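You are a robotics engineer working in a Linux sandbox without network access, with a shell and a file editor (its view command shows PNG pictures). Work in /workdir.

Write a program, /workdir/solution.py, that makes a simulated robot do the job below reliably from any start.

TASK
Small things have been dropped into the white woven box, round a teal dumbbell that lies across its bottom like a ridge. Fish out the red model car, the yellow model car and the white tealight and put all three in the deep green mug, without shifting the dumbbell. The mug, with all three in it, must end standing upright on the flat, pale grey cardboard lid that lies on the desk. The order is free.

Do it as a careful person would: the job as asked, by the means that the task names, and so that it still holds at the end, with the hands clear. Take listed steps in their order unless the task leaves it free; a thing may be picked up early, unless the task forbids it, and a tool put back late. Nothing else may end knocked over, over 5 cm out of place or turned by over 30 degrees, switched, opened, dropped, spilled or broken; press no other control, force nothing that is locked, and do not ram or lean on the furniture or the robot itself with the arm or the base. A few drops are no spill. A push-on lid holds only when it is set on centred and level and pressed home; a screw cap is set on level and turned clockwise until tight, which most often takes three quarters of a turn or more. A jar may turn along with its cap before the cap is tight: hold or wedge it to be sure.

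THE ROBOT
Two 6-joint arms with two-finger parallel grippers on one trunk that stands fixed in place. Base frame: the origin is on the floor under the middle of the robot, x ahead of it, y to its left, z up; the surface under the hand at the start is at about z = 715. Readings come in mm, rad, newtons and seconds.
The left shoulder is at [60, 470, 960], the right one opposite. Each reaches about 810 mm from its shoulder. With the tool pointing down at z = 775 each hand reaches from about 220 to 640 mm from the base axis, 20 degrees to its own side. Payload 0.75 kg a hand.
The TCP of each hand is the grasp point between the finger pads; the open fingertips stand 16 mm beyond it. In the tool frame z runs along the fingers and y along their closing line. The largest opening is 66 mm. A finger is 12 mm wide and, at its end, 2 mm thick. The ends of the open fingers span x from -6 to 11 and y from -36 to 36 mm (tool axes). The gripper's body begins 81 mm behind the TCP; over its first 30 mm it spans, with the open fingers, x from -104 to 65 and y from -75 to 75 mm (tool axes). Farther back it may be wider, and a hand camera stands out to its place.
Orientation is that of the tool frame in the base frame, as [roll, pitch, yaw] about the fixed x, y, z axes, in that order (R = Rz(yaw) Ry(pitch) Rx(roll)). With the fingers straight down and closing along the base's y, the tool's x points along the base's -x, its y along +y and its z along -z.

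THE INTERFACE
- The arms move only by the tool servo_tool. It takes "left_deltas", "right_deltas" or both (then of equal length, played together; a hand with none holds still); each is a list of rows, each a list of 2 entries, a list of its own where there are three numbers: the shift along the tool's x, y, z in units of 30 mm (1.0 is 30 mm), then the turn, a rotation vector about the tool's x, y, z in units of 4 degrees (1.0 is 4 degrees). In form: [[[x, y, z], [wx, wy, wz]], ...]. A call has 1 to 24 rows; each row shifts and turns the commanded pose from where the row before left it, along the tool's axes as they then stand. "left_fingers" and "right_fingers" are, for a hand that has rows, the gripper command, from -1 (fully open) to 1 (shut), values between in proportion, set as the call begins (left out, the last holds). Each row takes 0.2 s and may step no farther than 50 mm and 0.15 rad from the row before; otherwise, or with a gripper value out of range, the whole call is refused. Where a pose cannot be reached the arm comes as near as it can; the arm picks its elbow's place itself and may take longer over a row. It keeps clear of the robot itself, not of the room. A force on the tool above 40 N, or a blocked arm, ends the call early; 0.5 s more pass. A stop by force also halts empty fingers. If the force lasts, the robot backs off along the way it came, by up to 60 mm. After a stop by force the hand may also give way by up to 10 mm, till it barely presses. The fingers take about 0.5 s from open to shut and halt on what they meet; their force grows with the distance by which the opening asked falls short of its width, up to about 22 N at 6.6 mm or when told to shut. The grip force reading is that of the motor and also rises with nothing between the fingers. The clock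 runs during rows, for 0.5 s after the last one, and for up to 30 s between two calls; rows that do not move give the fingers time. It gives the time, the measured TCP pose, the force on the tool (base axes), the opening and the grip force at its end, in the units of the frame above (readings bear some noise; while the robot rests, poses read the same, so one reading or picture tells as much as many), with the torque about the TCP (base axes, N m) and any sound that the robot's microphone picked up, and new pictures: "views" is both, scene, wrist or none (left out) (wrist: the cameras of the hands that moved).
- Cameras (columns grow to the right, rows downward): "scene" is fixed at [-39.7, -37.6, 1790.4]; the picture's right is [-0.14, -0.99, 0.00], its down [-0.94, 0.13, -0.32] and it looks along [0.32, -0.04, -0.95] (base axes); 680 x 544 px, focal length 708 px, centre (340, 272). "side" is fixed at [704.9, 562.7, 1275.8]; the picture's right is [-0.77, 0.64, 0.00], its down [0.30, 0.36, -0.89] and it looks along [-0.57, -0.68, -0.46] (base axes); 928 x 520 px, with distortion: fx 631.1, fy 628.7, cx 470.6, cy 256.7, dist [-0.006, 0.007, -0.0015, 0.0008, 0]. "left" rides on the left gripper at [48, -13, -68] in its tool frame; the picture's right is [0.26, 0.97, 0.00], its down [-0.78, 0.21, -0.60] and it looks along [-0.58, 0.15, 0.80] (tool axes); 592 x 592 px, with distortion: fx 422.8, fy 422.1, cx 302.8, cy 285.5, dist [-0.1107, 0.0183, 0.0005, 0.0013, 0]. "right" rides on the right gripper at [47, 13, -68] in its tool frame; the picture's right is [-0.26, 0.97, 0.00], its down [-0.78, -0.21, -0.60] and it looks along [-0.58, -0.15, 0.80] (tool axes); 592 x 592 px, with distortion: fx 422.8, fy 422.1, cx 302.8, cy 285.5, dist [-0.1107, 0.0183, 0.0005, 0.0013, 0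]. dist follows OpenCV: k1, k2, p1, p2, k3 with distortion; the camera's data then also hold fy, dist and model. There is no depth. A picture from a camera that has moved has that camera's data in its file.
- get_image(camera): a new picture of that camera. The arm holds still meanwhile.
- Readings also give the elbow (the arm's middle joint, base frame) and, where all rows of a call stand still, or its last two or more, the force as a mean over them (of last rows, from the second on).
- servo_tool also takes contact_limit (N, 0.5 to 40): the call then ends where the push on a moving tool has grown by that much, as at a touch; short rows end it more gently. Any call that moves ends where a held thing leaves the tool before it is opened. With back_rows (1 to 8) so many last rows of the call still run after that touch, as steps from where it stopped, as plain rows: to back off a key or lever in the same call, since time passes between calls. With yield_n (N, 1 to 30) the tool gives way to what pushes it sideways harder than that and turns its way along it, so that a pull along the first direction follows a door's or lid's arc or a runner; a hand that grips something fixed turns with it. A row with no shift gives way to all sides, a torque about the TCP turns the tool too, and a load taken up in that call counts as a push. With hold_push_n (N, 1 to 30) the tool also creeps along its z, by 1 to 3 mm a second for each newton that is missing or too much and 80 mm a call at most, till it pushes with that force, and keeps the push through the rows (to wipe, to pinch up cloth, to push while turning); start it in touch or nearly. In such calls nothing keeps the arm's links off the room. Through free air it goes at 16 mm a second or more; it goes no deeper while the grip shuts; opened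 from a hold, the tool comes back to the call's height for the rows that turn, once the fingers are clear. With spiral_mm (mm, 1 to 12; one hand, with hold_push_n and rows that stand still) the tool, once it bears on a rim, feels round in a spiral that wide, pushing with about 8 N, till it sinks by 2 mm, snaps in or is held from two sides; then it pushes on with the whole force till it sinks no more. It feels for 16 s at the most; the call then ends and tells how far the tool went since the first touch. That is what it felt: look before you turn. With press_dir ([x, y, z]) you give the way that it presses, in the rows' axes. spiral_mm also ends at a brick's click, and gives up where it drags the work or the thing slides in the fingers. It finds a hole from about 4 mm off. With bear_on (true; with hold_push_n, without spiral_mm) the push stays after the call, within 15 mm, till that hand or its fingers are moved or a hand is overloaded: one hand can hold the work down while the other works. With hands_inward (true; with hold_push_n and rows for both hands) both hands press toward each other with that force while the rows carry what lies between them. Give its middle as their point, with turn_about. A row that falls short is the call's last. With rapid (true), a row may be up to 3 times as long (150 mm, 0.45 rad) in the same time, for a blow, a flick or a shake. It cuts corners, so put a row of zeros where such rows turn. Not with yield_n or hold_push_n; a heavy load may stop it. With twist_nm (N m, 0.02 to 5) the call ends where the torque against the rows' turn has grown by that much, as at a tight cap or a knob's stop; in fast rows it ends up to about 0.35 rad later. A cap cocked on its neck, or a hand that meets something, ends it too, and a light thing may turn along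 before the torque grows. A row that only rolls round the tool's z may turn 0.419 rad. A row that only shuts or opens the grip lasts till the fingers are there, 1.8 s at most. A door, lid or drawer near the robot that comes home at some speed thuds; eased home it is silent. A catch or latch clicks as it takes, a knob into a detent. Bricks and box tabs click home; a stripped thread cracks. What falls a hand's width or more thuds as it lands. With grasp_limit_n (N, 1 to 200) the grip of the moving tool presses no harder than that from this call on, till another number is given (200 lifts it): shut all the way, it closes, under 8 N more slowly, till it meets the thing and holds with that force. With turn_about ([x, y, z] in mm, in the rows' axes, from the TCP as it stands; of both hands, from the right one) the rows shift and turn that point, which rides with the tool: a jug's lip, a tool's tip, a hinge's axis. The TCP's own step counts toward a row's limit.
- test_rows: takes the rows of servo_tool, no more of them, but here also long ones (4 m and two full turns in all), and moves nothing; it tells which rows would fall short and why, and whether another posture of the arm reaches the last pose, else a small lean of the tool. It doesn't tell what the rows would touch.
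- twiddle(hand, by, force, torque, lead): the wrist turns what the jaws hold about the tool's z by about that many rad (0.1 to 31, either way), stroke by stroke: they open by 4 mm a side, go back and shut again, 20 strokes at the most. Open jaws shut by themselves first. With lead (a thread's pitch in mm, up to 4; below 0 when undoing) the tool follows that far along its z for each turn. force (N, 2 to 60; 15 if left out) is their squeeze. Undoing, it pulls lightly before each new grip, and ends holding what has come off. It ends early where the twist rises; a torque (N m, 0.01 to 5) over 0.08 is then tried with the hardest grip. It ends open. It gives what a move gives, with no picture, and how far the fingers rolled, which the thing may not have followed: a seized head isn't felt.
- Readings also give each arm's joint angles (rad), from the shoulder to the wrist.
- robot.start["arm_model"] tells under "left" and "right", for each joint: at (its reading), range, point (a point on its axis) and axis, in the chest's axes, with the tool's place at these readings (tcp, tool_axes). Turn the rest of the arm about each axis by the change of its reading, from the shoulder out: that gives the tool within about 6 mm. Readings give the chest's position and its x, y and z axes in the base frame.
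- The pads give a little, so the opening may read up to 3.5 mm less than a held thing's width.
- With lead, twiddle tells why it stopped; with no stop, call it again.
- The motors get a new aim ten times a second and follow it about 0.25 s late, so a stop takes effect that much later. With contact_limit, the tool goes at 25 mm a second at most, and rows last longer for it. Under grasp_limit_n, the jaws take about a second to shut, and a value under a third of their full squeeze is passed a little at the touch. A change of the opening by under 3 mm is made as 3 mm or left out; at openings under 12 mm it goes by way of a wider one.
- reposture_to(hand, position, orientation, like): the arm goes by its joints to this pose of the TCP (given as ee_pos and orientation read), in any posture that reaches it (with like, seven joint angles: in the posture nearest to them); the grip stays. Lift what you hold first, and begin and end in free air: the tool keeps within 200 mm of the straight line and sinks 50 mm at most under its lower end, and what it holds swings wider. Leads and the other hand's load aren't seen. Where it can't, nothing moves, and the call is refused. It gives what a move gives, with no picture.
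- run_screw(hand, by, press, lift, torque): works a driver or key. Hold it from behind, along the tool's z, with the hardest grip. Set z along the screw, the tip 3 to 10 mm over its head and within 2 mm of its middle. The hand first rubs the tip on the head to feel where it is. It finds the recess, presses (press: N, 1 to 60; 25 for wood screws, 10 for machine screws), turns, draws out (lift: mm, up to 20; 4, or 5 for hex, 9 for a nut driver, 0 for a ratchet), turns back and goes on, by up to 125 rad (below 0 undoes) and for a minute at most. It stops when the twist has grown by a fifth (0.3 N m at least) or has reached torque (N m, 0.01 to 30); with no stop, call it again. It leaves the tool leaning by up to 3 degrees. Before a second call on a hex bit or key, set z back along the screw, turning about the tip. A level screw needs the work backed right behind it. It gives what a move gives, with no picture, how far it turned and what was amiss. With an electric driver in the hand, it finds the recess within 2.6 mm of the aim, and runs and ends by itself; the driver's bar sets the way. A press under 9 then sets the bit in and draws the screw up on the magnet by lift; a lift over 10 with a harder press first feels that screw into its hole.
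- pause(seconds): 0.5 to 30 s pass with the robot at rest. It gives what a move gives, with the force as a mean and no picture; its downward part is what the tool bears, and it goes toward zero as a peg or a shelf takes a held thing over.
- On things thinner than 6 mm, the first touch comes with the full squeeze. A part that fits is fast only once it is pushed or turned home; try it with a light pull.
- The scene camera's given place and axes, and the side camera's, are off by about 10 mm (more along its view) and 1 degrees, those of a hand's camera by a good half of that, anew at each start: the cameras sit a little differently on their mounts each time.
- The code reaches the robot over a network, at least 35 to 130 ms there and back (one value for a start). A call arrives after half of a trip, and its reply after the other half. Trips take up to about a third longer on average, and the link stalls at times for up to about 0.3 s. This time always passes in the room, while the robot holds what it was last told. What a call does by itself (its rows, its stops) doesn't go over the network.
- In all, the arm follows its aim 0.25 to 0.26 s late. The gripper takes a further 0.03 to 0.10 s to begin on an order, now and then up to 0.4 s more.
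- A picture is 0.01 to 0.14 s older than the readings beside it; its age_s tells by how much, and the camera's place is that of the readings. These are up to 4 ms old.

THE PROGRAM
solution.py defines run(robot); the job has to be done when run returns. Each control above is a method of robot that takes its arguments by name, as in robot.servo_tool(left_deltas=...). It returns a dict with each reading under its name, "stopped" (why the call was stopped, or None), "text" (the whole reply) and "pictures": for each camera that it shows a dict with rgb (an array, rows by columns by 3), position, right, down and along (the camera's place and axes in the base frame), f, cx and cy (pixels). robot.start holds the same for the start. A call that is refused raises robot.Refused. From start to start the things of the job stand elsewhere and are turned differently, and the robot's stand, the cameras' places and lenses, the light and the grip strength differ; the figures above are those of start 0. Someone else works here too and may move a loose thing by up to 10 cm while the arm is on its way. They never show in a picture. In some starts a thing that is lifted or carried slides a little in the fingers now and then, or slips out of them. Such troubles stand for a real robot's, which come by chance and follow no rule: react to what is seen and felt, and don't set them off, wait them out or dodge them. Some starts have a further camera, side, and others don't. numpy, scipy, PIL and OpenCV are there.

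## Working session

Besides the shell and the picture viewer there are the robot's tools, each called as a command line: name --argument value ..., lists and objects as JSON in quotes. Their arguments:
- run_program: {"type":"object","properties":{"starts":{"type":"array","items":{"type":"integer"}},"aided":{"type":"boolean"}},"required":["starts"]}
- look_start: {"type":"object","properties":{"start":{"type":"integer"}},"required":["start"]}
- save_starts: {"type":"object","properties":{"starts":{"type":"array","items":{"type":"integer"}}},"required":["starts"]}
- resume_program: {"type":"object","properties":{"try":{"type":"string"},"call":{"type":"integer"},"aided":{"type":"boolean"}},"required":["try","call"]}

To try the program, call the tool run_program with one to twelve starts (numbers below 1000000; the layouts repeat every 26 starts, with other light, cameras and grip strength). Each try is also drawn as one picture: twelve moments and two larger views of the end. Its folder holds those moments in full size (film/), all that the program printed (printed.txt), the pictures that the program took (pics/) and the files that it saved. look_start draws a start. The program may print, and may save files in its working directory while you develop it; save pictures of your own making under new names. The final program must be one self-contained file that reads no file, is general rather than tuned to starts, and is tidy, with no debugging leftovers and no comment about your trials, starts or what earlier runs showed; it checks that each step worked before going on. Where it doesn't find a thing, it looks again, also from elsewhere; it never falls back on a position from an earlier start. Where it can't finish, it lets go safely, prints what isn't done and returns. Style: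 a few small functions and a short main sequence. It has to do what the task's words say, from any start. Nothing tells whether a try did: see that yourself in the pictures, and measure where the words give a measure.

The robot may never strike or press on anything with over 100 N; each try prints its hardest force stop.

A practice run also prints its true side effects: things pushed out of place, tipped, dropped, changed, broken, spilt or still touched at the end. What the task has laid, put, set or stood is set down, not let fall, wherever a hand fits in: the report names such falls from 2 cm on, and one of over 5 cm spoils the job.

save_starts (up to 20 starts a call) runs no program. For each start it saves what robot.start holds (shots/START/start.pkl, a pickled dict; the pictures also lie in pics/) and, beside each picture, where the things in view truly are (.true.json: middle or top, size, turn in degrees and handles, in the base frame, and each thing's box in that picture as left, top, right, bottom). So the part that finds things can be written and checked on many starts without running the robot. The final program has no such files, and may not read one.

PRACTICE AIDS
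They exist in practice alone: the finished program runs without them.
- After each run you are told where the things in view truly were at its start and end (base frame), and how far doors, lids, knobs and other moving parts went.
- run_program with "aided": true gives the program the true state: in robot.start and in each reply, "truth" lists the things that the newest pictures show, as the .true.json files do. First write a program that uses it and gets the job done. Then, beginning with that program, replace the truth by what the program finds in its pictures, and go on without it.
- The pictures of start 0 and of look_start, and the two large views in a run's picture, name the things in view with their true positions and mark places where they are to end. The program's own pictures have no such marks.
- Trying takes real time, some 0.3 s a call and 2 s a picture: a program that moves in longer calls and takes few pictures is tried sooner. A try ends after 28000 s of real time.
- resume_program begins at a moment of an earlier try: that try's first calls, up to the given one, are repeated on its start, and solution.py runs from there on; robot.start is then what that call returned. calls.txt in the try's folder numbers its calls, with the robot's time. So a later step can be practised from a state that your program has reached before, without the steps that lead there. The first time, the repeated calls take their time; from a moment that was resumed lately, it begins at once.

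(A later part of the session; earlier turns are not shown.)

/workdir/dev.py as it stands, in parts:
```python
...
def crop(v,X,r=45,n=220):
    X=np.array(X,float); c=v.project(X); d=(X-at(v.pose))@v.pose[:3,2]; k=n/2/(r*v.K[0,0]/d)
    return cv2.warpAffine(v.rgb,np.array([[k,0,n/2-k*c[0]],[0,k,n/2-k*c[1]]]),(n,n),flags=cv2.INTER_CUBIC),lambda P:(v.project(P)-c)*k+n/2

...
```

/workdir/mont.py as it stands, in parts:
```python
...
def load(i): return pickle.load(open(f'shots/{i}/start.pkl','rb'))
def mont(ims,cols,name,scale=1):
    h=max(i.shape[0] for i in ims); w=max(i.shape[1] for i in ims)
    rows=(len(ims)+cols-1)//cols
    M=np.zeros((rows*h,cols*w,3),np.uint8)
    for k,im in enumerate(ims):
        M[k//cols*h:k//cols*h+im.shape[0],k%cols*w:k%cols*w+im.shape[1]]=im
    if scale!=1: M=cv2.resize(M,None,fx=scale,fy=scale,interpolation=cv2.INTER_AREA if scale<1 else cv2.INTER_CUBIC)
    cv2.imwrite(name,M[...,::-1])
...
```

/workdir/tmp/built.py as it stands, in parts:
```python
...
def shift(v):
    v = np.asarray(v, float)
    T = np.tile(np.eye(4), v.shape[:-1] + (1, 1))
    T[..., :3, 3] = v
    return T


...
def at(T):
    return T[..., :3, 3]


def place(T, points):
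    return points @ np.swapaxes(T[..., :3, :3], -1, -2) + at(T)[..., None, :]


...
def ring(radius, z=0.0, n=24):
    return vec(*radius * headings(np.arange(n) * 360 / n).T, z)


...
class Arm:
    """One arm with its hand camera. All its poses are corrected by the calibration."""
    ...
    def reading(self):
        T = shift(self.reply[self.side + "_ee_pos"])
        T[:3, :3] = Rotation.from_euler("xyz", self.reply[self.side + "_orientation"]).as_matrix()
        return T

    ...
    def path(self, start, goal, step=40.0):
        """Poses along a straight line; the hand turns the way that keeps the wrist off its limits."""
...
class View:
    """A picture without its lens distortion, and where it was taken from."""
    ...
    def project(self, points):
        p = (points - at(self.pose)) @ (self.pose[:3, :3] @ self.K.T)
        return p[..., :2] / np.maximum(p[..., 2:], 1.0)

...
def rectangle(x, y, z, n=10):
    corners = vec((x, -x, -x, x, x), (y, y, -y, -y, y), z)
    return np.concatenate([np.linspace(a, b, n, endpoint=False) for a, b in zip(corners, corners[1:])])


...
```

```bash
cd /workdir && cat src/30_view* src/40_calib* src/50_find* src/55_outline*
```

```text
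# ---------------------------------------------------------------- pictures

COLOURS = {"red car": (-14, 13, 0.3), "yellow car": (34, 58, 0.4), "dumbbell": (155, 190, 0.28), "mug": (75, 145, 0.2)}


def camera_pose(picture):
    T = shift(picture["position"])
    T[:3, :3] = Rotation.from_matrix(np.array([picture[k] for k in ("right", "down", "along")]).T).as_matrix()
    return T


class View:
    """A picture without its lens distortion, and where it was taken from."""

    def __init__(self, picture, arm=None):
        self.K = np.array([[picture["f"], 0, picture["cx"]], [0, picture.get("fy", picture["f"]), picture["cy"]], [0, 0, 1]])
        self.rgb = cv2.undistort(np.ascontiguousarray(picture["rgb"]), self.K, np.array(picture.get("dist", np.zeros(5))))
        self.pose, self.arm = camera_pose(picture), arm
        if arm:
            self.side, self.joints, self.opening = arm.side, arm.joints(arm.reading), arm.opening
            self.pose = arm.pose @ arm.mount

    def project(self, points):
        p = (points - at(self.pose)) @ (self.pose[:3, :3] @ self.K.T)
        return p[..., :2] / np.maximum(p[..., 2:], 1.0)

    def scale(self, points):
        """Pixels to the mm at the points."""
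        return self.K[0, 0] / np.maximum((points - at(self.pose)) @ self.pose[:3, 2], 20)

    def rays(self, pixels):
        """Unit directions of pixels in the camera's own axes."""
        d = np.concatenate([pixels, np.ones_like(pixels[..., :1])], -1) @ inv(self.K).T
        return d / norm(d)[..., None]

    def lift(self, pixels, z):
        """The points at height z that the pixels show."""
        d = self.rays(np.asarray(pixels, float)) @ self.pose[:3, :3].T
        return at(self.pose) + d * (z - self.pose[2, 3]) / np.minimum(d[..., 2:], -1e-3)

    def sample(self, image, pixels):
        column, row = (np.clip(pixels[..., k] + 0.5, 0, image.shape[1 - k] - 1).astype(int) for k in (0, 1))
        return image[row, column]

    @cached_property
    def clear(self):
        """The part of the picture that is neither its border nor a finger."""
        image = np.zeros(self.rgb.shape[:2], bool)
        image[5:-5, 5:-5] = True
        for side in (-1, 1) if self.arm else ():
            image &= ~self.covered_by((finger((0, 50, 62)) + (0, self.opening / 2, 0)) * (1, side, 1))
        return image

    def covered_by(self, corners):
        """The part of the picture that a solid covers, given in the tool's axes."""
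        image = np.zeros(self.rgb.shape[:2], np.uint8)
        pixels = self.project(place(self.pose @ inv(self.arm.mount), corners))
        cv2.fillConvexPoly(image, cv2.convexHull(np.clip(pixels, -9000, 9000).astype(np.int32)), 1)
        return cv2.dilate(image, np.ones((5, 5))) > 0

    def shows(self, room, points, skip=None):
        """Whether the points are in the picture with nothing bulky in front of them."""
        return self.sample(self.clear, self.project(points)) & in_sight(room, points, at(self.pose), skip)

    @cached_property
    def hsv(self):
        """Hue, saturation and brightness, once the colour cast is taken out."""
        rgb = cv2.GaussianBlur(self.rgb.astype(np.float32), (0, 0), 0.7)
        dim = rgb.min(2)
        white = np.median(rgb[dim >= np.percentile(dim, 70)], 0)
        return np.moveaxis(cv2.cvtColor(rgb / white, cv2.COLOR_RGB2HSV), -1, 0)

    def mask(self, name):
        low, high, vivid = COLOURS[name]
        hue, saturation, value = self.hsv
        return ((hue - low) % 360 < high - low) & (saturation > vivid) & (saturation * value > 0.05)

    def patches(self, name):
        """The pixels of each patch that has a thing's colour, largest first."""
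        mask = self.mask(name)
        labels = cv2.connectedComponents(cv2.dilate(mask.astype(np.uint8), np.ones((3, 3))))[1][mask]
        pixels, counts = np.argwhere(mask)[:, ::-1].astype(float), np.bincount(labels)
        return [pixels[labels == k] for k in np.argsort(-counts)[:30] if counts[k] > 15]

    @cached_property
    def edges(self):
        """The way across the edge at each pixel, as a doubled angle; of length 1 at any edge that is clear of the grain."""
        image = cv2.GaussianBlur(np.log(self.rgb.astype(np.float32).sum(2) + 60), (0, 0), 0.8)
        slope = cv2.Scharr(image, -1, 1, 0) + 1j * cv2.Scharr(image, -1, 0, 1)
        field = slope ** 2 / (abs(slope) ** 2 + (3 * np.percentile(abs(slope[self.clear]), 30)) ** 2 + 0.01)
        return np.dstack([field.real, field.imag]) * self.clear[..., None]


def in_sight(room, points, eyes, skip=None):
    """Whether nothing bulky stands between the points and the eyes."""
    way = eyes - points
    steps = np.arange(8.0, 200, 6).reshape((-1,) + (1,) * way.ndim)
    line = points + way * np.minimum(steps / norm(way)[..., None], 1)
    return gap(room, line, [name for name in BULKY if name != skip]).min(0) > 1.5


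# ---------------------------------------------------------------- calibration

def match_features(views):
    """Pairs of like spots in different views: the two views' numbers and the two rays."""
    found, pairs = [], []
    for view in views:
        grey = cv2.createCLAHE(2, (4, 4)).apply(cv2.cvtColor(view.rgb, cv2.COLOR_RGB2GRAY))
        spots, looks = cv2.SIFT_create(1500, contrastThreshold=0.02, enable_precise_upscale=True).detectAndCompute(grey, None)
        found.append((cv2.KeyPoint_convert(spots).astype(float), np.sqrt(looks / looks.sum(1, keepdims=True))))
    for i, j in itertools.combinations(range(len(views)), 2):
        gaps = 2 - 2 * found[i][1] @ found[j][1].T
        rows, best = np.arange(len(gaps)), gaps.argmin(1)
        least = gaps[rows, best]
        gaps[rows, best] = 2
        rival = np.minimum(gaps.min(1), gaps.min(0)[best])
        a, b = found[i][0], found[j][0][best]
        good = (least < 0.6 * rival) & (norm(a - b) > 3)
        pairs.append((np.full(good.sum(), i), np.full(good.sum(), j), views[i].rays(a[good]), views[j].rays(b[good])))
    return [np.concatenate(column) for column in zip(*pairs)]


def intersect(cameras, pairs):
    """For each pair of rays, by how many pixels they miss each other, and where they meet."""
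    i, j, a, b = pairs
    a, b = np.einsum("nij,nj->ni", cameras[i, :3, :3], a), np.einsum("nij,nj->ni", cameras[j, :3, :3], b)
    base = at(cameras[j]) - at(cameras[i])
    na, nb, across = np.cross(base, a), np.cross(base, b), np.cross(a, b)
    depth = (nb * across).sum(1) / (across ** 2).sum(1)
    return 420 * (na * b).sum(1) / np.hypot(norm(na), norm(nb)), at(cameras[i]) + a * depth[:, None]


TIP_WAYS = headings(np.array([[-70, -55, -40, -25, -10], [-110, -125, -140, -155, -170]]))


def fingertip_reach(views):
    """How far each finger, the dark shape that all views share, reaches into the picture in several directions."""
    bright = np.percentile([view.rgb.max(2) for view in views], 80, axis=0)
    dark = cv2.morphologyEx((bright < 0.62 * np.median(bright[:200])).astype(np.uint8), cv2.MORPH_OPEN, np.ones((3, 3)))
    _, labels = cv2.connectedComponents(dark)
    height, width = dark.shape
    reach = []
    for ways, columns in zip(TIP_WAYS, (slice(0, width // 8), slice(-width // 8, None))):
        finger = np.bincount(labels[height // 2:, columns].ravel(), minlength=2)[1:].argmax() + 1
        reach.append((np.argwhere(labels == finger)[:, ::-1] @ ways.T).max(0))
    return np.array(reach)


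def calibrate(arms, views):
    """Finds the joints' offsets and the cameras' mounts that make the views agree with each other and with the
    fingertips that they show. Returns the points in the room that were matched, and whether the fit is sound."""
    own = [[k for k, view in enumerate(views) if view.side == arm.side] for arm in arms]
    reach = [fingertip_reach([views[k] for k in mine]) for mine in own]
    tips = np.array([[vec(x, side * y, 16.5) for x in (-2.5, 8) for y in (33.4, 35.4)] for side in (-1, 1)])
    spread = np.tile([1.2, 0.6, 0.6, 2.5, 1.5, 2, 3, 3, 6, 0.7, 0.7, 0.7], len(arms))
    pairs = match_features(views)

    def model(x):
        cameras, mounts, tip_errors = np.zeros((len(views), 4, 4)), [], []
        for arm, mine, seen, y in zip(arms, own, reach, x.reshape(-1, 12)):
            mounts.append(arm.nominal_mount @ shift(y[6:9]) @ spin(y[9:]))
            cameras[mine] = arm.forward(np.array([views[k].joints for k in mine]) + y[:6]) @ mounts[-1]
            p = place(inv(mounts[-1]), tips) @ views[mine[0]].K.T
            tip_errors.append((p[..., :2] / p[..., 2:] @ TIP_WAYS.transpose(0, 2, 1)).max(1) - seen)
        return cameras, mounts, np.ravel(tip_errors)

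    def errors(x, scale):
        cameras, _, tip_errors = model(x)
        misses = softened(intersect(cameras, pairs)[0], scale) / scale if scale else []
        return np.concatenate([misses, softened(tip_errors, 4), x / spread])

    x = np.zeros(len(spread))
    for scale in (0, 12, 5, 2, 1):
        x = least_squares(errors, x, args=(scale,), x_scale=spread, max_nfev=20).x
        if scale:
            keep = abs(intersect(model(x)[0], pairs)[0]) < 5 * scale
            pairs = [column[keep] for column in pairs]
    cameras, mounts, tip_errors = model(x)
    for arm, mount, y in zip(arms, mounts, x.reshape(-1, 12)):
        arm.mount, arm.offsets = mount, y[:6]
    for view, camera in zip(views, cameras):
        view.pose = camera
    misses, points = intersect(cameras, pairs)
    good = abs(misses) < 1.5
    enough = all((np.isin(pairs[0], mine) & np.isin(pairs[1], mine) & good).sum() > 120 for mine in own)
    return points[good], enough and np.percentile(abs(tip_errors), 90) < 4


# ---------------------------------------------------------------- finding coloured things by their silhouettes

WAYS = headings(np.arange(0, 360, 15))
ROUNDING = 4.3                                  # a solid is the hull of its corners, grown by this much
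CAR_BODY = grid((-26.3, 26.3), (-9.4, 9.4), (-0.5, 0.5))
SOLIDS = {"red car": CAR_BODY, "yellow car": CAR_BODY,
          "dumbbell": np.concatenate([place(turn("x", 90) @ turn("y", 90), ring(31.5, x, 6)) for x in (-88, 88)])}
CAR_RESTS = np.array([shift(10 * UP), shift(16 * UP), shift(15.5 * UP) @ turn("x", 90), shift(31 * UP) @ turn("y", 90)])


def silhouettes(views, room, name, centre):
    """For each view of the thing's colour round a point: how far it reaches each way, and if it may go on unseen."""
    seen, size = [], norm(SOLIDS[name]).max()
    for view in views:
        middle, radius = view.project(centre), (size + 12) * view.scale(centre)
        parts = [p for p in view.patches(name) if np.median(norm(p - middle)) < radius * 0.9 and norm(p - middle).max() < 1.6 * radius]
        if parts:
            pixels = np.concatenate([p for p in parts if len(p) > len(parts[0]) / 40])
            ends = pixels[(pixels @ WAYS.T).argmax(0)]
            beyond = place(view.pose, view.rays(ends + 3 * WAYS) * norm(centre - at(view.pose)))
            seen.append((view, (ends * WAYS).sum(1), view.shows(room, beyond, name)))
    return seen


def fit_solid(seen, name, starts, spread, axes=np.eye(4)):
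    """The pose near one of the starts that fits the silhouettes best, and the share of their outlines that it fits.
    spread tells how far it may well be shifted along and turned about the axes."""
    def pose(x, start):
        pivot = shift(at(start) - at(axes)) @ axes
        return pivot @ shift(x[:3]) @ spin(x[3:]) @ inv(pivot) @ start

    def misses(T):
        corners, out = place(T, SOLIDS[name]), []
        for view, reach, free in seen:
            miss = (view.project(corners) @ WAYS.T + ROUNDING * view.scale(corners)[:, None]).max(0) - reach
            out.append(np.where(free, miss, np.minimum(miss, 0)) / (1 + 0.5 * view.scale(at(T))))
        return np.concatenate(out)

    def errors(x, start, scale):
        return np.concatenate([softened(misses(pose(x, start)), scale), 2 * x / spread])

    fits = []
    for start in sorted(starts, key=lambda T: norm(errors(np.zeros(6), T, 4)))[:4]:
        fit = least_squares(errors, np.zeros(6), args=(start, 4), max_nfev=12)
        fit = least_squares(errors, fit.x, args=(start, 1), max_nfev=20)
        fits.append((fit.cost, pose(fit.x, start)))
    best = min(fits, key=lambda fit: fit[0])[1]
    free = np.concatenate([free for _, _, free in seen])
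    return best, (abs(misses(best))[free] < 2).sum() / (free.sum() + 4)


def colour_spots(views, name, z, sizes):
    """The places at height z of the patches of a thing's colour whose radius lies within sizes."""
    spots = []
    for view in views:
        for pixels in view.patches(name):
            points = view.lift(pixels, z)
            centre = points.mean(0)
            if sizes[0] < norm(points - centre).max() < sizes[1] and 180 < centre[0] < 720 and abs(centre[1]) < 650:
                spots += [centre] * all(norm(centre - spot) > 25 for spot in spots)
    return spots


def find_car(views, room, name, spot, radius):
    best, least = None, 0.5
    for centre in colour_spots(views, name, DESK + 22, (10, 65)):
        seen = silhouettes(views, room, name, centre) if norm((centre - spot)[:2]) < radius else []
        if len(seen) > 1:
            starts = shift(vec(*centre[:2], ground(room, centre))) @ turn("z", np.arange(0, 180, 30))[:, None] @ CAR_RESTS
            pose, share = fit_solid(seen, name, starts.reshape(-1, 4, 4), (40, 40, 5, 4, 4, 40))
            share *= len(seen) / max(len(seen), sum(view.shows(room, at(pose) + 10 * UP) for view in views))
            if share > least:
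                best, least = pose, share
    return best


def find_box(dumbbell, points):
    """Fits the walls to the matched points round the dumbbell."""
    points = points[(norm((points - at(dumbbell))[:, :2]) < 260) & (abs(points[:, 2] - DESK - 85) < 45)]

    def pose(x):
        return shift(vec(*(at(dumbbell)[:2] + x[:2]), DESK)) @ turn("z", bearing(dumbbell[:3, 0]) + x[2])

    def errors(x):
        return np.concatenate([softened(box_plan(*local(pose(x), points)[:2]) - 3, 3), x / (2, 2, 1)])

    fits = [least_squares(errors, start) for start in grid((-15, 0, 15), (-40, 0, 40), (0,))]
    return pose(min(fits, key=lambda fit: fit.cost).x)


# ---------------------------------------------------------------- finding pale things by their edges

def edge_loop(loop, face):
    """A level loop of edges: their middles, their directions, and the normals of the two faces that meet there."""
    along = np.roll(loop, -1, 0) - loop
    middle, along = loop + along / 2, along / norm(along)[:, None]
    return np.stack([middle, along, np.cross(along, UP), np.broadcast_to(face * UP, loop.shape)])


def rectangle(x, y, z, n=10):
    corners = vec((x, -x, -x, x, x), (y, y, -y, -y, y), z)
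    return np.concatenate([np.linspace(a, b, n, endpoint=False) for a, b in zip(corners, corners[1:])])


OUTLINES = {
    "tealight": np.concatenate([edge_loop(ring(18.6, 7.5), 1), edge_loop(ring(18.6, -7.5), -1)], 1),
    "mug": np.concatenate([edge_loop(ring(39, -1.5), 1), edge_loop(ring(36.5, 0), 1), edge_loop(ring(34, -1.5), 1)], 1),
    "lid": np.concatenate([edge_loop(rectangle(86, 101, 0), 1), edge_loop(rectangle(86, 101, -13), -1)], 1),
}


def outline_score(views, room, name, poses, blur):
    """How well the edges in the views follow the thing's outline at each pose: from about 0 by chance up to 1."""
    middle, along, side, face = OUTLINES[name]
    total, count = np.zeros(len(poses)), np.zeros(len(poses))
    for view in views:
        size = view.rgb.shape[1::-1]
        k = np.flatnonzero((abs(view.project(at(poses)) / size - 0.5) < 0.6).all(1))
        if name == "tealight":
            k = k[view.shows(room, at(poses[k]) + 9 * UP)]
        if len(k):
            field = cv2.GaussianBlur(view.edges, (0, 0), max(0.5, blur * np.median(view.scale(at(poses[k])))))
            pixels = view.project(place(poses[k], middle))
            du, dv = np.moveaxis(view.project(place(poses[k], middle + along)) - pixels, -1, 0)
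            eye = np.einsum("nji,nj->ni", poses[k, :3, :3], at(view.pose) - at(poses[k]))
            facing = (eye @ side.T > (middle * side).sum(1)) | (eye @ face.T > (middle * face).sum(1))
            shown = facing & view.sample(view.clear, pixels)
            cos, sin = np.moveaxis(view.sample(field, pixels), -1, 0)
            total[k] += (shown * (cos * (dv * dv - du * du) - sin * 2 * du * dv) / (du * du + dv * dv + 1e-9)).sum(1)
            if name == "tealight":              # its faces are blank
                inner = view.sample(norm(field), view.project(place(poses[k], middle * (0.55, 0.55, 1))))
                total[k] -= 0.7 * (inner * shown * (eye @ face.T > 0)).sum(1)
            count[k] += shown.sum(1)
    return total / (count + 0.15 * len(middle) * len(views) ** 0.5)


def find_outline(views, room, name, poses, step, yaw_step=0.0, z_share=0.5):
    """Starts from poses that lie a step apart and closes in on the best. Returns it with its score."""
    for keep in (60, 20, 6, 3, 1, 1):
        score = np.concatenate([outline_score(views, room, name, poses[k:k + 20000], 0.4 * step) for k in range(0, len(poses), 20000)])
        best = poses[np.argsort(-score)[:keep]]
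        step, yaw_step = step * 0.55, yaw_step * 0.55
        moves = np.unique(grid(*[(-1, 0, 1)] * 4) * (step, step, step * z_share, yaw_step), axis=0)
        poses = (shift(at(best)[:, None] + moves[:, :3]) @ turn("z", moves[:, 3]) @ shift(-at(best))[:, None] @ best[:, None]).reshape(-1, 4, 4)
    return best[0], score.max()


def spread_round(spot, radius, step):
    """Places on the desk round a spot."""
    offsets = np.arange(-radius, radius + 0.1, step)
    points = vec(*spot[:2]) + grid(offsets, offsets, (0,))
    return points[(norm((points - spot)[:, :2]) <= radius) & (points[:, 0] > 190) & (points[:, 0] < 680)]


def find_tealight(views, room, name, spot, radius):
    """Looks for it lying flat, then for it standing on its edge."""
    points = spread_round(spot, radius, 3)
    points = points + vec(z=ground(room, points))
    points = points[gap(room, points + 9 * UP) > 14]
    for rests, yaw_step in ((shift(8.5 * UP)[None], 0), (shift(19 * UP) @ turn("z", np.arange(0, 180, 20)) @ turn("x", 90), 20)):
        if len(points):
            pose, score = find_outline(views, room, name, (shift(points)[:, None] @ rests).reshape(-1, 4, 4), 3, yaw_step)
            each = [outline_score([view], room, name, pose[None], 0)[0] for view in views if view.shows(room, at(pose) + 9 * UP)]
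            if score > 0.27 and len(each) > 1 and np.percentile(each, 25) > 0.2:
                return pose


def find_mug(views, room, name, spot, radius):
    """Its pose is the middle of the rim, with x toward the handle."""
    points = spread_round(spot, radius, 3)
    pose, score = find_outline(views, room, name, shift(points + vec(z=ground(room, points) + 95)), 3)
    poses = pose @ turn("z", np.arange(0, 360, 4))
    handles = place(poses, vec((48, 56, 64, 69, 70), 0, (-17, -17, -22, -32, -45)))
    green, shown = 0, 3
    for view in views:
        visible = view.shows({**room, name: pose @ turn("z", 180)}, handles)
        green, shown = green + (view.sample(view.mask(name), view.project(handles)) & visible).sum(1), shown + visible.sum(1)
    if score > 0.4:
        return poses[np.argmax(green / shown + np.roll(green / shown, 1) + np.roll(green / shown, -1))]


def find_lid(views, room, name, spot, radius):
    """Its pose is the middle of its top."""
    points = spread_round(spot, radius, 8) + (DESK + 13) * UP
    poses = shift(points[~in_box(room, points)])[:, None] @ turn("z", np.arange(0, 180, 6))
    pose, score = find_outline(views, room, name, poses.reshape(-1, 4, 4), 8, 6, 0.2)
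    if score > 0.35:
        return pose


FINDERS = {"red car": find_car, "yellow car": find_car, "tealight": find_tealight, "mug": find_mug, "lid": find_lid}


def recheck(view, room, name):
    """A closer measure of a thing from one view; None if it is no longer about where it was."""
    pose = room[name]
    if name in SOLIDS:
        seen = silhouettes([view], room, name, at(pose))
        found, score = fit_solid(seen, name, [pose], (8, 8, 1.5, 0.5, 0.5, 8)) if seen else (pose, 0)
    else:
        offsets = np.arange(-12, 13, 2) if name == "tealight" else np.arange(-40, 41, 2)
        found, score = find_outline([view], room, name, shift(grid(offsets, offsets, (0,))) @ pose, 2)
    if score > (0.45 if name in SOLIDS else 0.25) and norm(at(found) - at(pose)) < 10:
        return found


def find_in_mug(views, room, name):
    """The pose of a thing that the views show in the mug, where a car can only lie aslant."""
    rim = at(room["mug"])
    if name == "tealight":
        return find_tealight(views, room, name, rim, 24)
    inside = [in_mug(room, view.lift(np.argwhere(view.mask(name))[:, ::-1], rim[2])).sum() / view.scale(rim) ** 2 for view in views]
    seen = silhouettes(views, room, name, rim - 35 * UP)
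    if seen and max(inside) > 60:
        starts = shift(rim - vec(z=(20, 40, 60)))[:, None, None] @ turn("z", np.arange(0, 360, 30))[:, None] @ turn("y", (25, 55))
        return fit_solid(seen, name, starts.reshape(-1, 4, 4), (2.5, 2.5, 25, 15, 15, 40))[0]


def in_hand(view, room, name, held):
    """The thing's pose in the tool's axes, now that it may have slid or swung between the fingers."""
    tool = view.pose @ inv(view.arm.mount)
    seen = silhouettes([view], room, name, at(tool @ held)) if name in SOLIDS else []
    if not seen:
        return held
    swings = shift(at(held)) @ turn("y", np.arange(0, 180, 20)) @ shift(-at(held)) @ held
    starts = tool @ (shift(grid((-15, 0, 15), (0,), (0, 15)))[:, None] @ swings).reshape(-1, 4, 4)
    found, score = fit_solid(seen, name, starts, (15, 1, 15, 2, 25, 2), tool)
    return inv(tool) @ found if score > 0.4 else held
```

```bash
cd /workdir && cat dev_tail.py dev.py rep.py tmp/sub.py tmp/t6.py tmp/t10.py; ls runs; ls runs/011_start31 runs/011_start31/film | head -50
```

```text
# ======== dev tail
import pickle, time, traceback
np.set_printoptions(precision=1, suppress=True, linewidth=250)
_T = dict(depth=0, views=[], truth={}, now=0.0, calls=[])
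def _say(*a): print('%5.0f' % _T['now'], ' ' * _T['depth'], *a, file=open('trace.txt', 'a'))
def _d(v):
    if isinstance(v, View): return 'v%s' % getattr(v, 'n', '?')
    if isinstance(v, Arm): return v.side[0].upper()
    if isinstance(v, np.ndarray) and v.shape == (4, 4):
        z = v[:3, 2]
        if z[2] < -0.6: return '<%s y%.0f l%.0f,%.0f>' % (at(v), bearing(-v[:3, 0]), *np.degrees(np.arctan2(-z[:2], -z[2])))
        return '<%s y%.0f t%.0f sx%.0f>' % (at(v), bearing(v[:3, 0]), np.degrees(np.arccos(np.clip(z[2], -1, 1))), slope(v[:3, 0]))
    if isinstance(v, np.ndarray): return str(v) if v.size < 7 else 'arr%d' % len(v)
    if isinstance(v, (float, np.floating)): return '%.2f' % v
    if isinstance(v, (list, tuple)): return '(' + ' '.join(_d(x) for x in v[:4]) + ('..' if len(v) > 4 else '') + ')'
    if isinstance(v, dict) or v.__class__.__name__ in ('Spy',): return ''
    return str(v)
def _truth(name):
    key = {'red car': 'model car', 'yellow car': 'model car', 'lid': 'box lid'}.get(name, name); o = []
    for t in _T['truth'].get(key, []):
        c = np.array(t['centre'])
        if key == 'mug': c = c + [-19 * np.cos(np.radians(t['yaw'])), -19 * np.sin(np.radians(t['yaw'])), 48]
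        o.append('%s y%.0f t%.0f' % (c, t['yaw'], t['tilt']))
    return 'TRUE ' + ' ; '.join(o) if o else ''
def _freeze(v):
    if isinstance(v, View): return ('view', v.n)
    if isinstance(v, Arm): return ('arm', v.side, v.reading)
    if isinstance(v, dict): return {k: _freeze(x) for k, x in v.items()}
    if isinstance(v, (list, tuple)): return [_freeze(x) for x in v]
    return v if isinstance(v, (np.ndarray, str, int, float, type(None))) else None
def _wrap(fn, enter=False, keep=False, short=False):
    f = globals()[fn]
    def g(*a, **k):
        name = next((x for x in a if isinstance(x, str)), 'mug' if 'mug' in fn or fn == 'set_down' else '')
        tag = ''
        if keep: _T['calls'].append((fn, _freeze(a))); tag = '#%d' % (len(_T['calls']) - 1)
        if enter: _say('>', fn + tag, *[_d(x) for x in a])
        _T['depth'] += 1; t = time.process_time()
        try: r = f(*a, **k)
        finally: _T['depth'] -= 1
        if short: _say(fn, _d(r))
        else: _say('<' if enter else '', fn + tag, *([] if enter else [_d(x) for x in a]), '->', _d(r), '%.0fs' % (time.process_time() - t), _truth(name) if not fn.startswith('plan') else '')
        return r
    globals()[fn] = g
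    for n, x in FINDERS.items():
        if x is f: FINDERS[n] = g
for _f in ('survey', 'locate', 'pick', 'drop_in', 'fetch', 'carry_mug', 'set_down', 'stand_on_lid', 'rake', 'put_back', 'bring_mug_near', 'search'):
    if _f in globals(): _wrap(_f, True)
for _f in ('find_car', 'find_tealight', 'find_mug', 'find_lid', 'recheck', 'in_hand', 'find_in_mug', 'plan_grasp', 'plan_release', 'plan_pinch', 'plan_rake', 'find_box', 'calibrate'):
    if _f in globals(): _wrap(_f, keep=True)
for _f in ('fit_solid', 'find_outline', 'glimpse_dumbbell'): _wrap(_f, short=True)
_init, _reach, _grip, _move = View.__init__, Arm.reach, Arm.grip, Arm.move
def _vinit(s, picture, arm=None):
    _init(s, picture, arm); s.n = len(_T['views']); _T['views'].append(s); s.truth = dict(_T['truth'])
def _vreach(s, goal, *a, **k):
    n = _T.get('n', 0); r = _reach(s, goal, *a, **k)
    _say('  reach', _d(goal), r, 'err', at(s.pose) - at(goal), 'lag', at(s.sent) - at(s.reading), 'n', _T['n'] - n, 'w', s.opening); return r
def _vgrip(s, w):
    _grip(s, w); _say('  grip %.0f' % w, '->', s.opening, 'at', at(s.pose), 'lag', at(s.sent) - at(s.reading))
View.__init__, Arm.reach, Arm.grip = _vinit, _vreach, _vgrip
class Spy:
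    def __init__(s, robot): s.robot, s.start = robot, robot.start
    def __getattr__(s, n):
        f = getattr(s.robot, n)
        if not callable(f) or isinstance(f, type): return f
        def g(**k):
            r = f(**k); _T['now'] = r.get('time_s', _T['now']); _T['n'] = _T.get('n', 0) + 1
            if r.get('stopped'): _say('!! STOP', r['stopped'][:120], 'call', _T['n'])
            if r.get('truth'):
                new = {}
                for t in r['truth']: new.setdefault(t['name'], []).append(t)
                _T['truth'] = new
                for t in r['truth']:
                    n, c = t['name'], np.array(t['centre'], float)
                    if 'wheels' in n: continue
                    old = _T.setdefault('last', {}).setdefault(n, [])
                    k = int(np.argmin([norm(c - o) for o in old])) if old else None
                    if k is None or (len(old) < len(new[n]) and norm(c - old[k]) > 40): old.append(c)
                    elif norm(c - old[k]) > 4:
                        if len(old) > 1 and len(new[n]) > 1: k = int(np.argmax([min(norm(o - np.array(u['centre'])) for u in new[n]) for o in old]))
                        if c[2] < 800 and old[k][2] < 800: _say('** MOVED', n, old[k], c, 'yaw', t['yaw'], 'tilt', t['tilt'])
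                        old[k] = c
            return r
        return g
_run = run
def run(robot):
    try: _run(Spy(robot))
    except Exception: _say(traceback.format_exc()); print(traceback.format_exc()[-400:])
    V = [dict({k: x for k, x in v.__dict__.items() if k in ('K', 'pose', 'side', 'joints', 'opening', 'n', 'truth')}, rgb=cv2.imencode('.png', v.rgb)[1]) for v in _T['views']]
    arms = {v.arm.side: (v.arm.offsets, v.arm.mount) for v in _T['views'] if v.arm}
    st = {k: v for k, v in robot.start.items() if k != 'text'}
    st['pictures'] = {k: {a: b for a, b in p.items() if a != 'rgb'} for k, p in st['pictures'].items()}
    pickle.dump(dict(views=V, arms=arms, start=st, calls=_T['calls']), open('log.pkl', 'wb'))
import pickle,glob,types,sys,time,json
src=''.join(open(f).read() for f in sorted(glob.glob('/workdir/src/[0-9]*.py')))
open('/workdir/tmp/built.py','w').write(src); sys.path.insert(0,'/workdir/tmp')
from built import *
import built
from mont import mont,lab
np.set_printoptions(precision=1,suppress=True,linewidth=220)
S8=(0,2,4,8,11,15,17,20)
def mkview(d):
    v=View.__new__(View); v.__dict__.update(d); v.rgb=cv2.imdecode(d["rgb"],1); v.arm=None; return v
def load8(s,run='008'):
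    L=pickle.load(open(f'/workdir/runs/{run}_start{s}/log.pkl','rb'))
    rb=types.SimpleNamespace(start=L['start']); arms={h:Arm(rb,h) for h in('left','right')}
    V=[mkview(d) for d in L['views']]
    return arms,V,L['start']
def true(s,name):
    from truth import things
    return [t for t in things(s%26) if t['name']==name]
def cal8(s):
    arms,V,st=load8(s); C,P=pickle.load(open('/workdir/tmp/cal8.pkl','rb'))[s]
    for h,a in arms.items(): a.offsets,a.mount=C[h]
    for v in V:
        if v.tag!='scene': v.arm=a=arms[v.side]; v.pose=a.forward(v.joints+a.offsets)@a.mount
    return arms,V,P
def crop(v,X,r=45,n=220):
    X=np.array(X,float); c=v.project(X); d=(X-at(v.pose))@v.pose[:3,2]; k=n/2/(r*v.K[0,0]/d)
    return cv2.warpAffine(v.rgb,np.array([[k,0,n/2-k*c[0]],[0,k,n/2-k*c[1]]]),(n,n),flags=cv2.INTER_CUBIC),lambda P:(v.project(P)-c)*k+n/2

class Log:
    def __init__(s, run, start):
        L=pickle.load(open(f'/workdir/runs/{run:03d}_start{start}/log.pkl','rb')); s.L=L
        st=L['start']; rb=types.SimpleNamespace(start=st); s.arms={h:Arm(rb,h) for h in('left','right')}
        for h,(o,m) in L['arms'].items(): s.arms[h].offsets,s.arms[h].mount=o,m
        s.V=[]
        for d in L['views']:
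            v=mkview(d); v.arm=s.arms[d['side']] if 'side' in d else None; s.V.append(v)
        s.calls=L['calls']
    def thaw(s,v):
        if isinstance(v,tuple) and v and v[0]=='view': return s.V[v[1]]
        if isinstance(v,tuple) and v and v[0]=='arm':
            a=s.arms[v[1]]; a.reply={v[1]+'_ee_pos':at(v[2]),v[1]+'_orientation':Rotation.from_matrix(v[2][:3,:3]).as_euler('xyz'),v[1]+'_gripper_width':27.}; return a
        if isinstance(v,dict): return {k:s.thaw(x) for k,x in v.items()}
        if isinstance(v,list): return [s.thaw(x) for x in v]
        return v
    def args(s,n): return s.thaw(s.calls[n][1])
    def call(s,n): return getattr(built,s.calls[n][0])(*s.args(n))
import sys,glob,re
for d in sorted(glob.glob('/workdir/runs/%03d_start*'%int(sys.argv[1])),key=lambda d:int(d.split('start')[1])):
    try: T=open(d+'/trace.txt').read().splitlines()
    except Exception: print(d,'no trace'); continue
    n=lambda k:sum(k in l for l in T)
    print('==',d.split('/')[-1],'t',T[-1].split()[0],'picks',n('> pick'),'drop',n('> drop_in'),'back',n('> put_back'),'rake',n('> rake'),'carry',n('> carry_mug'),'search',n('> search'),'reachF',sum('reach <' in l and 'False' in l for l in T),open(d+'/printed.txt').read().strip()[-200:])
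    for l in T:
        if 'MOVED' in l and 'mug' not in l.split('[')[0] and len(sys.argv)<3:
            a=[list(map(float,x.split())) for x in re.findall(r'\[([^\]]*)\]',l)]
            if sum((p-q)**2 for p,q in zip(*a[:2]))<15**2 and ('car' in l or 'tealight' in l): continue
        if 'MOVED' in l or 'STOP' in l or 'Traceback' in l or ('calibrate' in l and 'False' in l): print('   ',re.sub(' +',' ',l)[:130])
    for l in T:
        if 'find_in_mug' in l: last=l
    print('    pile:',re.sub(' +',' ',[l for l in T if 'find_in_mug' in l][-1].split('->')[1])[:150] if n('find_in_mug') else '')
def sub(p,a,b):
    p='/workdir/src/'+p if not p.startswith('/') else p
    s=open(p).read(); assert s.count(a)==1,(p,a,s.count(a)); open(p,'w').write(s.replace(a,b))
def between(p,a,b,new):
    p='/workdir/src/'+p if not p.startswith('/') else p
    s=open(p).read(); i=s.index(a); j=s.index(b,i) if b else len(s); open(p,'w').write(s[:i]+new+s[j:])
import sys; sys.path.insert(0,'.')
from dev import *
def tpose(t,dz=0): return shift(np.array(t['centre'])+[0,0,dz])@turn('z',t['yaw'])
def truth_room(s):
    r={'stand':np.eye(4),'box':shift(np.r_[true(s,'woven box')[0]['centre'][:2],715]),'dumbbell':tpose(true(s,'dumbbell')[0] if true(s,'dumbbell')[0]['centre'][2]>750 else [t for t in true(s,'dumbbell') if t['centre'][2]>750][0])}
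    r['mug']=tpose(true(s,'mug')[0],48)@shift([-19,0,0]); r['lid']=tpose(true(s,'box lid')[0],.5)
    c=sorted(true(s,'model car'),key=lambda t:t['centre'][1]); r['red car']=tpose(c[0],-5); r['yellow car']=tpose(c[1],-5); r['tealight']=tpose(true(s,'tealight')[0],.5)
    return r
def err(T,T0,sym=180):
    d=inv(T0)@T; return np.r_[at(T)-at(T0),(bearing(d[:3,0])+sym/2)%sym-sym/2]
if __name__=='__main__':
  ims=[]
  for s in S8:
    arms,V,P=cal8(s); room=truth_room(s); o=f'{s}'; t=time.time()
    for name,side in (('dumbbell','left'),('red car','left'),('yellow car','left'),('mug','left'),('mug','right')):
        W=[v for v in V if v.tag!='scene' and v.side==side]
        seen=silhouettes(W,room,name,at(room[name])); T,q=fit_solid(seen,name,[room[name]],np.array([50,50,20,.5,.5,50]))
        o+=f' | {name[:3]} {err(T,room[name])} {len(seen)} {q:.2f}'
        if s in(4,8) and name=='mug':
          for v,reach,free in seen[:8]:
            im,f=crop(v,at(T)-[0,0,40],90)
            for p in v.patches('mug'):
                for u in f(v.lift(p,700)).round().astype(int): cv2.circle(im,tuple(u),0,(255,0,255),-1)
            for p in f(place(T,SOLIDS[name])): cv2.circle(im,tuple(p.round().astype(int)),1,(0,0,255),-1)
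            ims.append(im)
    print(o,'%.0fs'%(time.time()-t))
  mont(ims,8,'tmp/m.png')
import sys; sys.path.insert(0,'.'); sys.path.insert(0,'tmp')
from t6 import *
from mont import load
def desc(P):
    z=P[:3,2]; return 'yaw %4.0f lean %4.0f %4.0f z %.0f'%(bearing(-P[:3,0]),*np.degrees(np.arctan2(-z[:2],-z[2])),P[2,3])
if __name__=='__main__':
  for s in map(int,sys.argv[1:]):
    rb=types.SimpleNamespace(start=load(s)); L,R=Arm(rb,'left'),Arm(rb,'right'); room=truth_room(s)
    print(s,'mug dist %.0f'%norm((at(room['mug'])-L.shoulder)[:2]))
    for name in LOOSE:
        t=time.time(); P,w,c=plan_grasp(L,room,name); held=inv(P)@room.pop(name); t1=time.time()
        Q,c2=plan_release(L,room,name,held,45 if name=='tealight' else 37); T=Q@held
        print('  ',name[:3],desc(P),'w %.0f c %.1f'%(w,c),at(held),'%.1fs'%(t1-t),'|',desc(Q),'c %.1f'%c2,at(T)-at(room['mug']),'tilt %.0f'%(90-slope(T[:3,2])),'%.1fs'%(time.time()-t1))
    P=plan_pinch(R,room,at(room['lid'])+[0,0,95],[]); print('   pinch',desc(P),at(inv(room['mug'])@P))
003_start0
004_start15
005_start0
005_start20
005_start7
006_start0
006_start4
006_start8
007_start15
008_start0
008_start11
008_start15
008_start17
008_start2
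008_start20
008_start4
008_start8
009_start15
009_start4
010_start4
010_start8
011_start27
011_start28
011_start29
011_start31
011_start32
011_start33
011_start34
011_start35
011_start36
011_start46
runs/011_start31:
calls.txt
film
film.png
log.pkl
pics
printed.txt
solution.py
trace.txt

runs/011_start31/film:
00_0s.png
01_17s.png
02_42s.png
03_59s.png
04_106s.png
05_137s.png
06_172s.png
07_217s.png
08_272s.png
09_321s.png
10_403s.png
11_475s.png
```

```bash
cd /workdir && grep -n -v "fit_solid\|find_outline" runs/011_start31/trace.txt | cut -c1-210 | sed -n 1,90p
```

```text
1:    0  > survey  (L R) 
2:    2      grip 66 -> 66.0 at [ 310.3  171.4 1069.7] lag [-0.3 -0.3  0. ]
3:    7      grip 66 -> 66.0 at [ 324.  -142.6  996.7] lag [-0.2 -0.2 -0.3]
4:   10   glimpse_dumbbell [433.9 198.6 765. ]
5:   80    calibrate#0 (L R) (v1 v2 v3 v4..) -> (arr1610 True) 10s 
7:   80    find_box#1 <[430.3 200.  755.8] y0 t1 sx1> arr1610 -> <[430.8 198.9 715. ] y-1 t0 sx0> 0s 
9:   80    find_tealight#2 (v12 v13 v14 v15..)  tealight [430.8 198.9 715. ] 175 -> <[469.4 120.1 729.9] y0 t0 sx0> 2s TRUE [470. 120. 731.] y-90 t0
12:   80    find_car#3 (v12 v13 v14 v15..)  red car [430.8 198.9 715. ] 175 -> <[390.7 119.4 733.1] y90 t2 sx1> 1s TRUE [430. 280. 738.] y-90 t0 ; [390. 120. 738.] y-90 t0
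15:   80    find_car#4 (v12 v13 v14 v15..)  yellow car [430.8 198.9 715. ] 175 -> <[430.3 279.8 731.7] y90 t2 sx2> 1s TRUE [430. 280. 738.] y-90 t0 ; [390. 120. 738.] y-90 t0
17:   80    find_mug#5 (v1 v3 v5 v7..)  mug [ 400. -100.    0.] 330 -> <[369.7 -17.5 808.9] y-60 t0 sx0> 4s TRUE [368.1 -15.2 810. ] y-62 t0
18:   80  < survey -> None 21s 
19:   80   plan_grasp#6 L  tealight -> (<[465.5 125.1 743.7] y89 l-7,9> 54.03 9.86) 1s 
20:   80  > fetch (L R) L  tealight <[465.5 125.1 743.7] y89 l-7,9> 54.03
21:   80   > pick L  tealight <[465.5 125.1 743.7] y89 l-7,9> 54.03
22:  109      grip 54 -> 54.1 at [465.1 127.2 911. ] lag [ 1.  -2.3 -2.2]
23:  110      reach <[465.5 125.1 910. ] y89 l-7,9> True err [0.3 0.3 0.1] lag [ 0.7 -2.6 -2.3] n 1 w 54.1
24:  112      reach <[465.5 125.1 798.7] y89 l-7,9> True err [-0.4 -1.7  1.6] lag [-1.9  1.2 -6.9] n 1 w 54.1
26:  112     recheck#7 v23  tealight -> <[470.5 119.6 729.9] y0 t0 sx0> 0s TRUE [470. 120. 731.] y-90 t0
27:  114      reach <[466.6 124.6 768.7] y89 l-7,9> True err [-0.1 -0.3 -0.9] lag [-0.9  2.7 -5.5] n 2 w 54.1
28:  115      reach <[466.6 124.6 748.7] y89 l-7,9> True err [ 0.8 -0.1 -0.6] lag [ 1.  0. -4.] n 2 w 54.1
29:  118      grip 0 -> 37.7 at [468.5 124.3 741.3] lag [-0.9  0.4 -4.2]
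30:  119    ** MOVED tealight [470. 120. 731.] [468. 119. 756.] yaw -90.0 tilt 0
31:  119      reach <[466.6 124.6 773.7] y89 l-7,9> True err [ 0.3 -0.1 -7.6] lag [ 2.4 -2.5 16.5] n 1 w 37.7
32:  122    !! STOP stopped in row 6 (left hand): the held thing left the tool; the commanded pose is now the measured one call 64
33:  122    ** MOVED model car [390. 120. 738.] [384. 120. 738.] yaw -90.0 tilt 0
34:  122    ** MOVED tealight [468. 119. 756.] [425. 120. 731.] yaw -95.0 tilt 180
35:  122      reach <[467.  124.5 910. ] y89 l-7,9> False err [-0.3  0.6 -4.6] lag [0. 0. 0.] n 1 w 0.0
36:  122   < pick -> None 0s TRUE [425. 120. 731.] y-95 t180
37:  124     grip 54 -> 54.1 at [466.4 125.2 905.3] lag [ 0.2 -0.1  0.1]
38:  126     grip 66 -> 66.0 at [466.3 125.4 903.8] lag [ 0.3 -0.3  1.6]
39:  126   > locate (L R)  tealight [466.4 125.2 735. ]
40:  126    > search (L R)  tealight ([466.4 125.2 735. ] [429.9 118.9 735. ] [431.7 278.9 735. ] [369.8 109.6 735. ]..)
42:  130      find_tealight#8 (v24 v25)  tealight [466.4 125.2 735. ] 170 -> <[425.9 120.5 730.1] y0 t0 sx0> 0s TRUE [425. 120. 731.] y-95 t180
43:  130    < search -> (v24 v25) 1s TRUE [425. 120. 731.] y-95 t180
44:  130   < locate -> (v24 v25) 1s TRUE [425. 120. 731.] y-95 t180
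45:  130  < fetch -> False 1s TRUE [425. 120. 731.] y-95 t180
46:  130   plan_grasp#9 L  tealight -> (<[421.1 123.5 744.8] y-179 l-8,12> 47.55 16.96) 1s 
47:  130   plan_grasp#10 R  tealight -> (<[413.3 117.3 738.2] y-153 l-44,-27> 52.96 295.92) 1s 
48:  130  > fetch (L R) L  tealight <[421.1 123.5 744.8] y-179 l-8,12> 47.55
49:  130   > pick L  tealight <[421.1 123.5 744.8] y-179 l-8,12> 47.55
50:  147      grip 48 -> 47.9 at [420.7 125.2 907.5] lag [ 1.2 -1.3 10.3]
51:  148      reach <[421.1 123.5 910. ] y-179 l-8,12> True err [-0.5  1.2 -2.2] lag [ 3.1 -3.8 14.8] n 1 w 47.9
52:  150      reach <[421.1 123.5 799.8] y-179 l-8,12> True err [ 0.5 -0.1 -0.7] lag [-3.   0.9 -8.8] n 2 w 47.9
54:  150     recheck#11 v26  tealight -> <[426.1 120.5 730. ] y0 t0 sx0> 0s TRUE [425. 120. 731.] y-95 t180
55:  154      reach <[421.4 123.6 769.8] y-179 l-8,12> True err [-0.8 -0.8  1.5] lag [  1.5   1.1 -10.9] n 5 w 47.9
56:  156    !! STOP stopped in row 3 (left hand): the force on the tool passed its limit at 52 N (the readings are from after the stop); the call 84
57:  156      reach <[421.4 123.6 749.8] y-179 l-8,12> False err [-0.2 -3.  22.3] lag [0. 0. 0.] n 1 w 47.9
58:  156   < pick -> None 0s TRUE [426. 119. 731.] y-95 t180
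59:  157     reach <[421.1 120.5 910. ] y-180 l-8,13> True err [-0.3  1.4 -6.2] lag [ 2.7 -3.6 17. ] n 1 w 47.9
60:  159     grip 66 -> 66.0 at [421.6 122.  905.8] lag [ 2.  -3.7 15. ]
61:  159   > locate (L R)  tealight [421.1 120.5 735. ]
62:  159    > search (L R)  tealight ([421.1 120.5 735. ] [429.9 118.9 735. ] [431.7 278.9 735. ] [369.8 109.6 735. ]..)
64:  162      find_tealight#12 (v27 v28)  tealight [421.1 120.5 735. ] 170 -> <[427.3 119.6 729.8] y0 t0 sx0> 0s TRUE [426. 119. 731.] y-95 t180
65:  162    < search -> (v27 v28) 1s TRUE [426. 119. 731.] y-95 t180
66:  162   < locate -> (v27 v28) 1s TRUE [426. 119. 731.] y-95 t180
67:  162  < fetch -> False 1s TRUE [426. 119. 731.] y-95 t180
68:  162   plan_grasp#13 L  tealight -> (<[425.4 120.7 741. ] y179 l4,-1> 52.57 15.42) 1s 
69:  162   plan_grasp#14 R  tealight -> (<[418.  119.7 741.5] y33 l-39,-29> 56.66 306.33) 1s 
70:  162  > fetch (L R) L  tealight <[425.4 120.7 741. ] y179 l4,-1> 52.57
71:  162   > pick L  tealight <[425.4 120.7 741. ] y179 l4,-1> 52.57
72:  169      grip 53 -> 53.0 at [428.4 122.4 913.6] lag [-0.7 -2.1 -4.6]
73:  170      reach <[425.4 120.7 910. ] y179 l4,-1> True err [ 1.3 -0.2  0.6] lag [-2.  -1.9 -5.2] n 1 w 53.0
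74:  171      reach <[425.4 120.7 796. ] y179 l4,-1> True err [ 1.5 -0.5  1.7] lag [-5.3  0.4 -8. ] n 1 w 53.0
76:  171     recheck#15 v29  tealight -> <[427.1 119.4 729.2] y0 t0 sx0> 0s TRUE [426. 119. 731.] y-95 t180
77:  175      reach <[425.3 120.5 766. ] y179 l4,-1> False err [ 3.1 -4.1  9.3] lag [-14.2   8.  -23.6] n 5 w 53.0
78:  175   < pick -> None 0s TRUE [426. 119. 731.] y-95 t180
79:  177     reach <[428.4 116.4 910. ] y-180 l3,0> True err [-4.7 -0.1 -8.5] lag [ 1.9 -2.5 19.1] n 1 w 53.0
80:  179     grip 66 -> 66.0 at [423.7 116.3 906.2] lag [ 1.8 -2.5 14.4]
81:  179   > locate (L R)  tealight [428.4 116.4 735. ]
82:  179    > search (L R)  tealight ([428.4 116.4 735. ] [429.9 118.9 735. ] [431.7 278.9 735. ] [369.8 109.6 735. ]..)
84:  184      find_tealight#16 (v30 v31)  tealight [428.4 116.4 735. ] 170 -> <[427.1 119.6 729.8] y0 t0 sx0> 1s TRUE [426. 119. 731.] y-95 t180
85:  184    < search -> (v30 v31) 1s TRUE [426. 119. 731.] y-95 t180
86:  184   < locate -> (v30 v31) 1s TRUE [426. 119. 731.] y-95 t180
87:  184  < fetch -> False 1s TRUE [426. 119. 731.] y-95 t180
88:  184   plan_grasp#17 L  tealight -> (<[425.3 119.4 740.7] y179 l5,-0> 52.84 15.18) 1s 
89:  184   plan_grasp#18 R  tealight -> (<[417.  120.5 743.7] y18 l-39,-28> 61.58 263.50) 1s 
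90:  184  > fetch (L R) L  tealight <[425.3 119.4 740.7] y179 l5,-0> 52.84
91:  184   > pick L  tealight <[425.3 119.4 740.7] y179 l5,-0> 52.84
92:  191      grip 53 -> 53.0 at [426.1 120.1 912.9] lag [ 0.6 -1.2 -3.8]
93:  192      reach <[425.3 119.4 910. ] y179 l5,-0> True err [1.  0.9 0.7] lag [-0.4 -2.2 -4.5] n 1 w 53.0
94:  194      reach <[425.3 119.4 795.7] y179 l5,-0> True err [ 0.4  1.7 -0.1] lag [-4.2 -0.8 -7.4] n 1 w 53.0
96:  194     recheck#19 v32  tealight -> <[427.7 119.  730.1] y0 t0 sx0> 0s TRUE [426. 119. 731.] y-95 t180
97:  198      reach <[426.  118.8 765.7] y179 l5,-0> False err [ 3.3 -3.9  8.9] lag [ -9.7   9.5 -23.2] n 5 w 53.0
98:  198   < pick -> None 0s TRUE [427. 119. 731.] y-95 t180
99:  200     reach <[429.2 114.9 910. ] y179 l4,1> True err [ 0.2  0.9 -8.3] lag [ 1.4 -1.5 18.8] n 1 w 53.0
100:  202     grip 66 -> 66.0 at [429.9 115.7 905.1] lag [ 0.9 -1.4 15.4]
101:  202   > locate (L R)  tealight [429.2 114.9 735. ]
102:  202    > search (L R)  tealight ([429.2 114.9 735. ] [429.9 118.9 735. ] [431.7 278.9 735. ] [369.8 109.6 735. ]..)
104:  206      find_tealight#20 (v33 v34)  tealight [429.2 114.9 735. ] 170 -> <[427.2 118.9 731.2] y0 t0 sx0> 0s TRUE [427. 119. 731.] y-95 t180
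105:  206    < search -> (v33 v34) 1s TRUE [427. 119. 731.] y-95 t180
```

```bash
cd /workdir && cat mont.py && python - <<'E'
import sys; sys.path.insert(0,'.')
from dev import *
from mont import load
ims=[]
for s in range(26):
    st=load(s)
    if 'side' not in st['pictures']: continue
    v=View(st['pictures']['side']); rb=types.SimpleNamespace(start=st)
    for h in ('left','right'):
        a=Arm(rb,h); c=at(a.reading@shift([-15,0,-100])); p=v.project(c)
        if 80<p[0]<850 and 80<p[1]<440 and len(ims)<8 and h=='left':
            im,f=crop(v,c,150,400)
            pts=np.concatenate([rectangle(27,76,-80),rectangle(27,26,-90)+(-81,0,0),ring(35,-135),ring(35,-195)])
            for u in f(place(a.reading,pts)): cv2.circle(im,tuple(u.round().astype(int)),1,(255,0,0),-1)
            ims.append(im)
mont(ims,4,'tmp/m.png')
E
```

```text
import pickle,sys,cv2,numpy as np
def load(i): return pickle.load(open(f'shots/{i}/start.pkl','rb'))
def mont(ims,cols,name,scale=1):
    h=max(i.shape[0] for i in ims); w=max(i.shape[1] for i in ims)
    rows=(len(ims)+cols-1)//cols
    M=np.zeros((rows*h,cols*w,3),np.uint8)
    for k,im in enumerate(ims):
        M[k//cols*h:k//cols*h+im.shape[0],k%cols*w:k%cols*w+im.shape[1]]=im
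    if scale!=1: M=cv2.resize(M,None,fx=scale,fy=scale,interpolation=cv2.INTER_AREA if scale<1 else cv2.INTER_CUBIC)
    cv2.imwrite(name,M[...,::-1])
def lab(im,t):
    im=np.ascontiguousarray(im).copy(); cv2.putText(im,str(t),(5,25),0,0.8,(255,0,255),2); return im
if __name__=='__main__':
    for g in range(3):
        ims=[lab(load(i)['pictures']['scene']['rgb'],i) for i in range(g*9,min(26,g*9+9))]
        mont(ims,3,f'tmp/scenes{g}.png')
```

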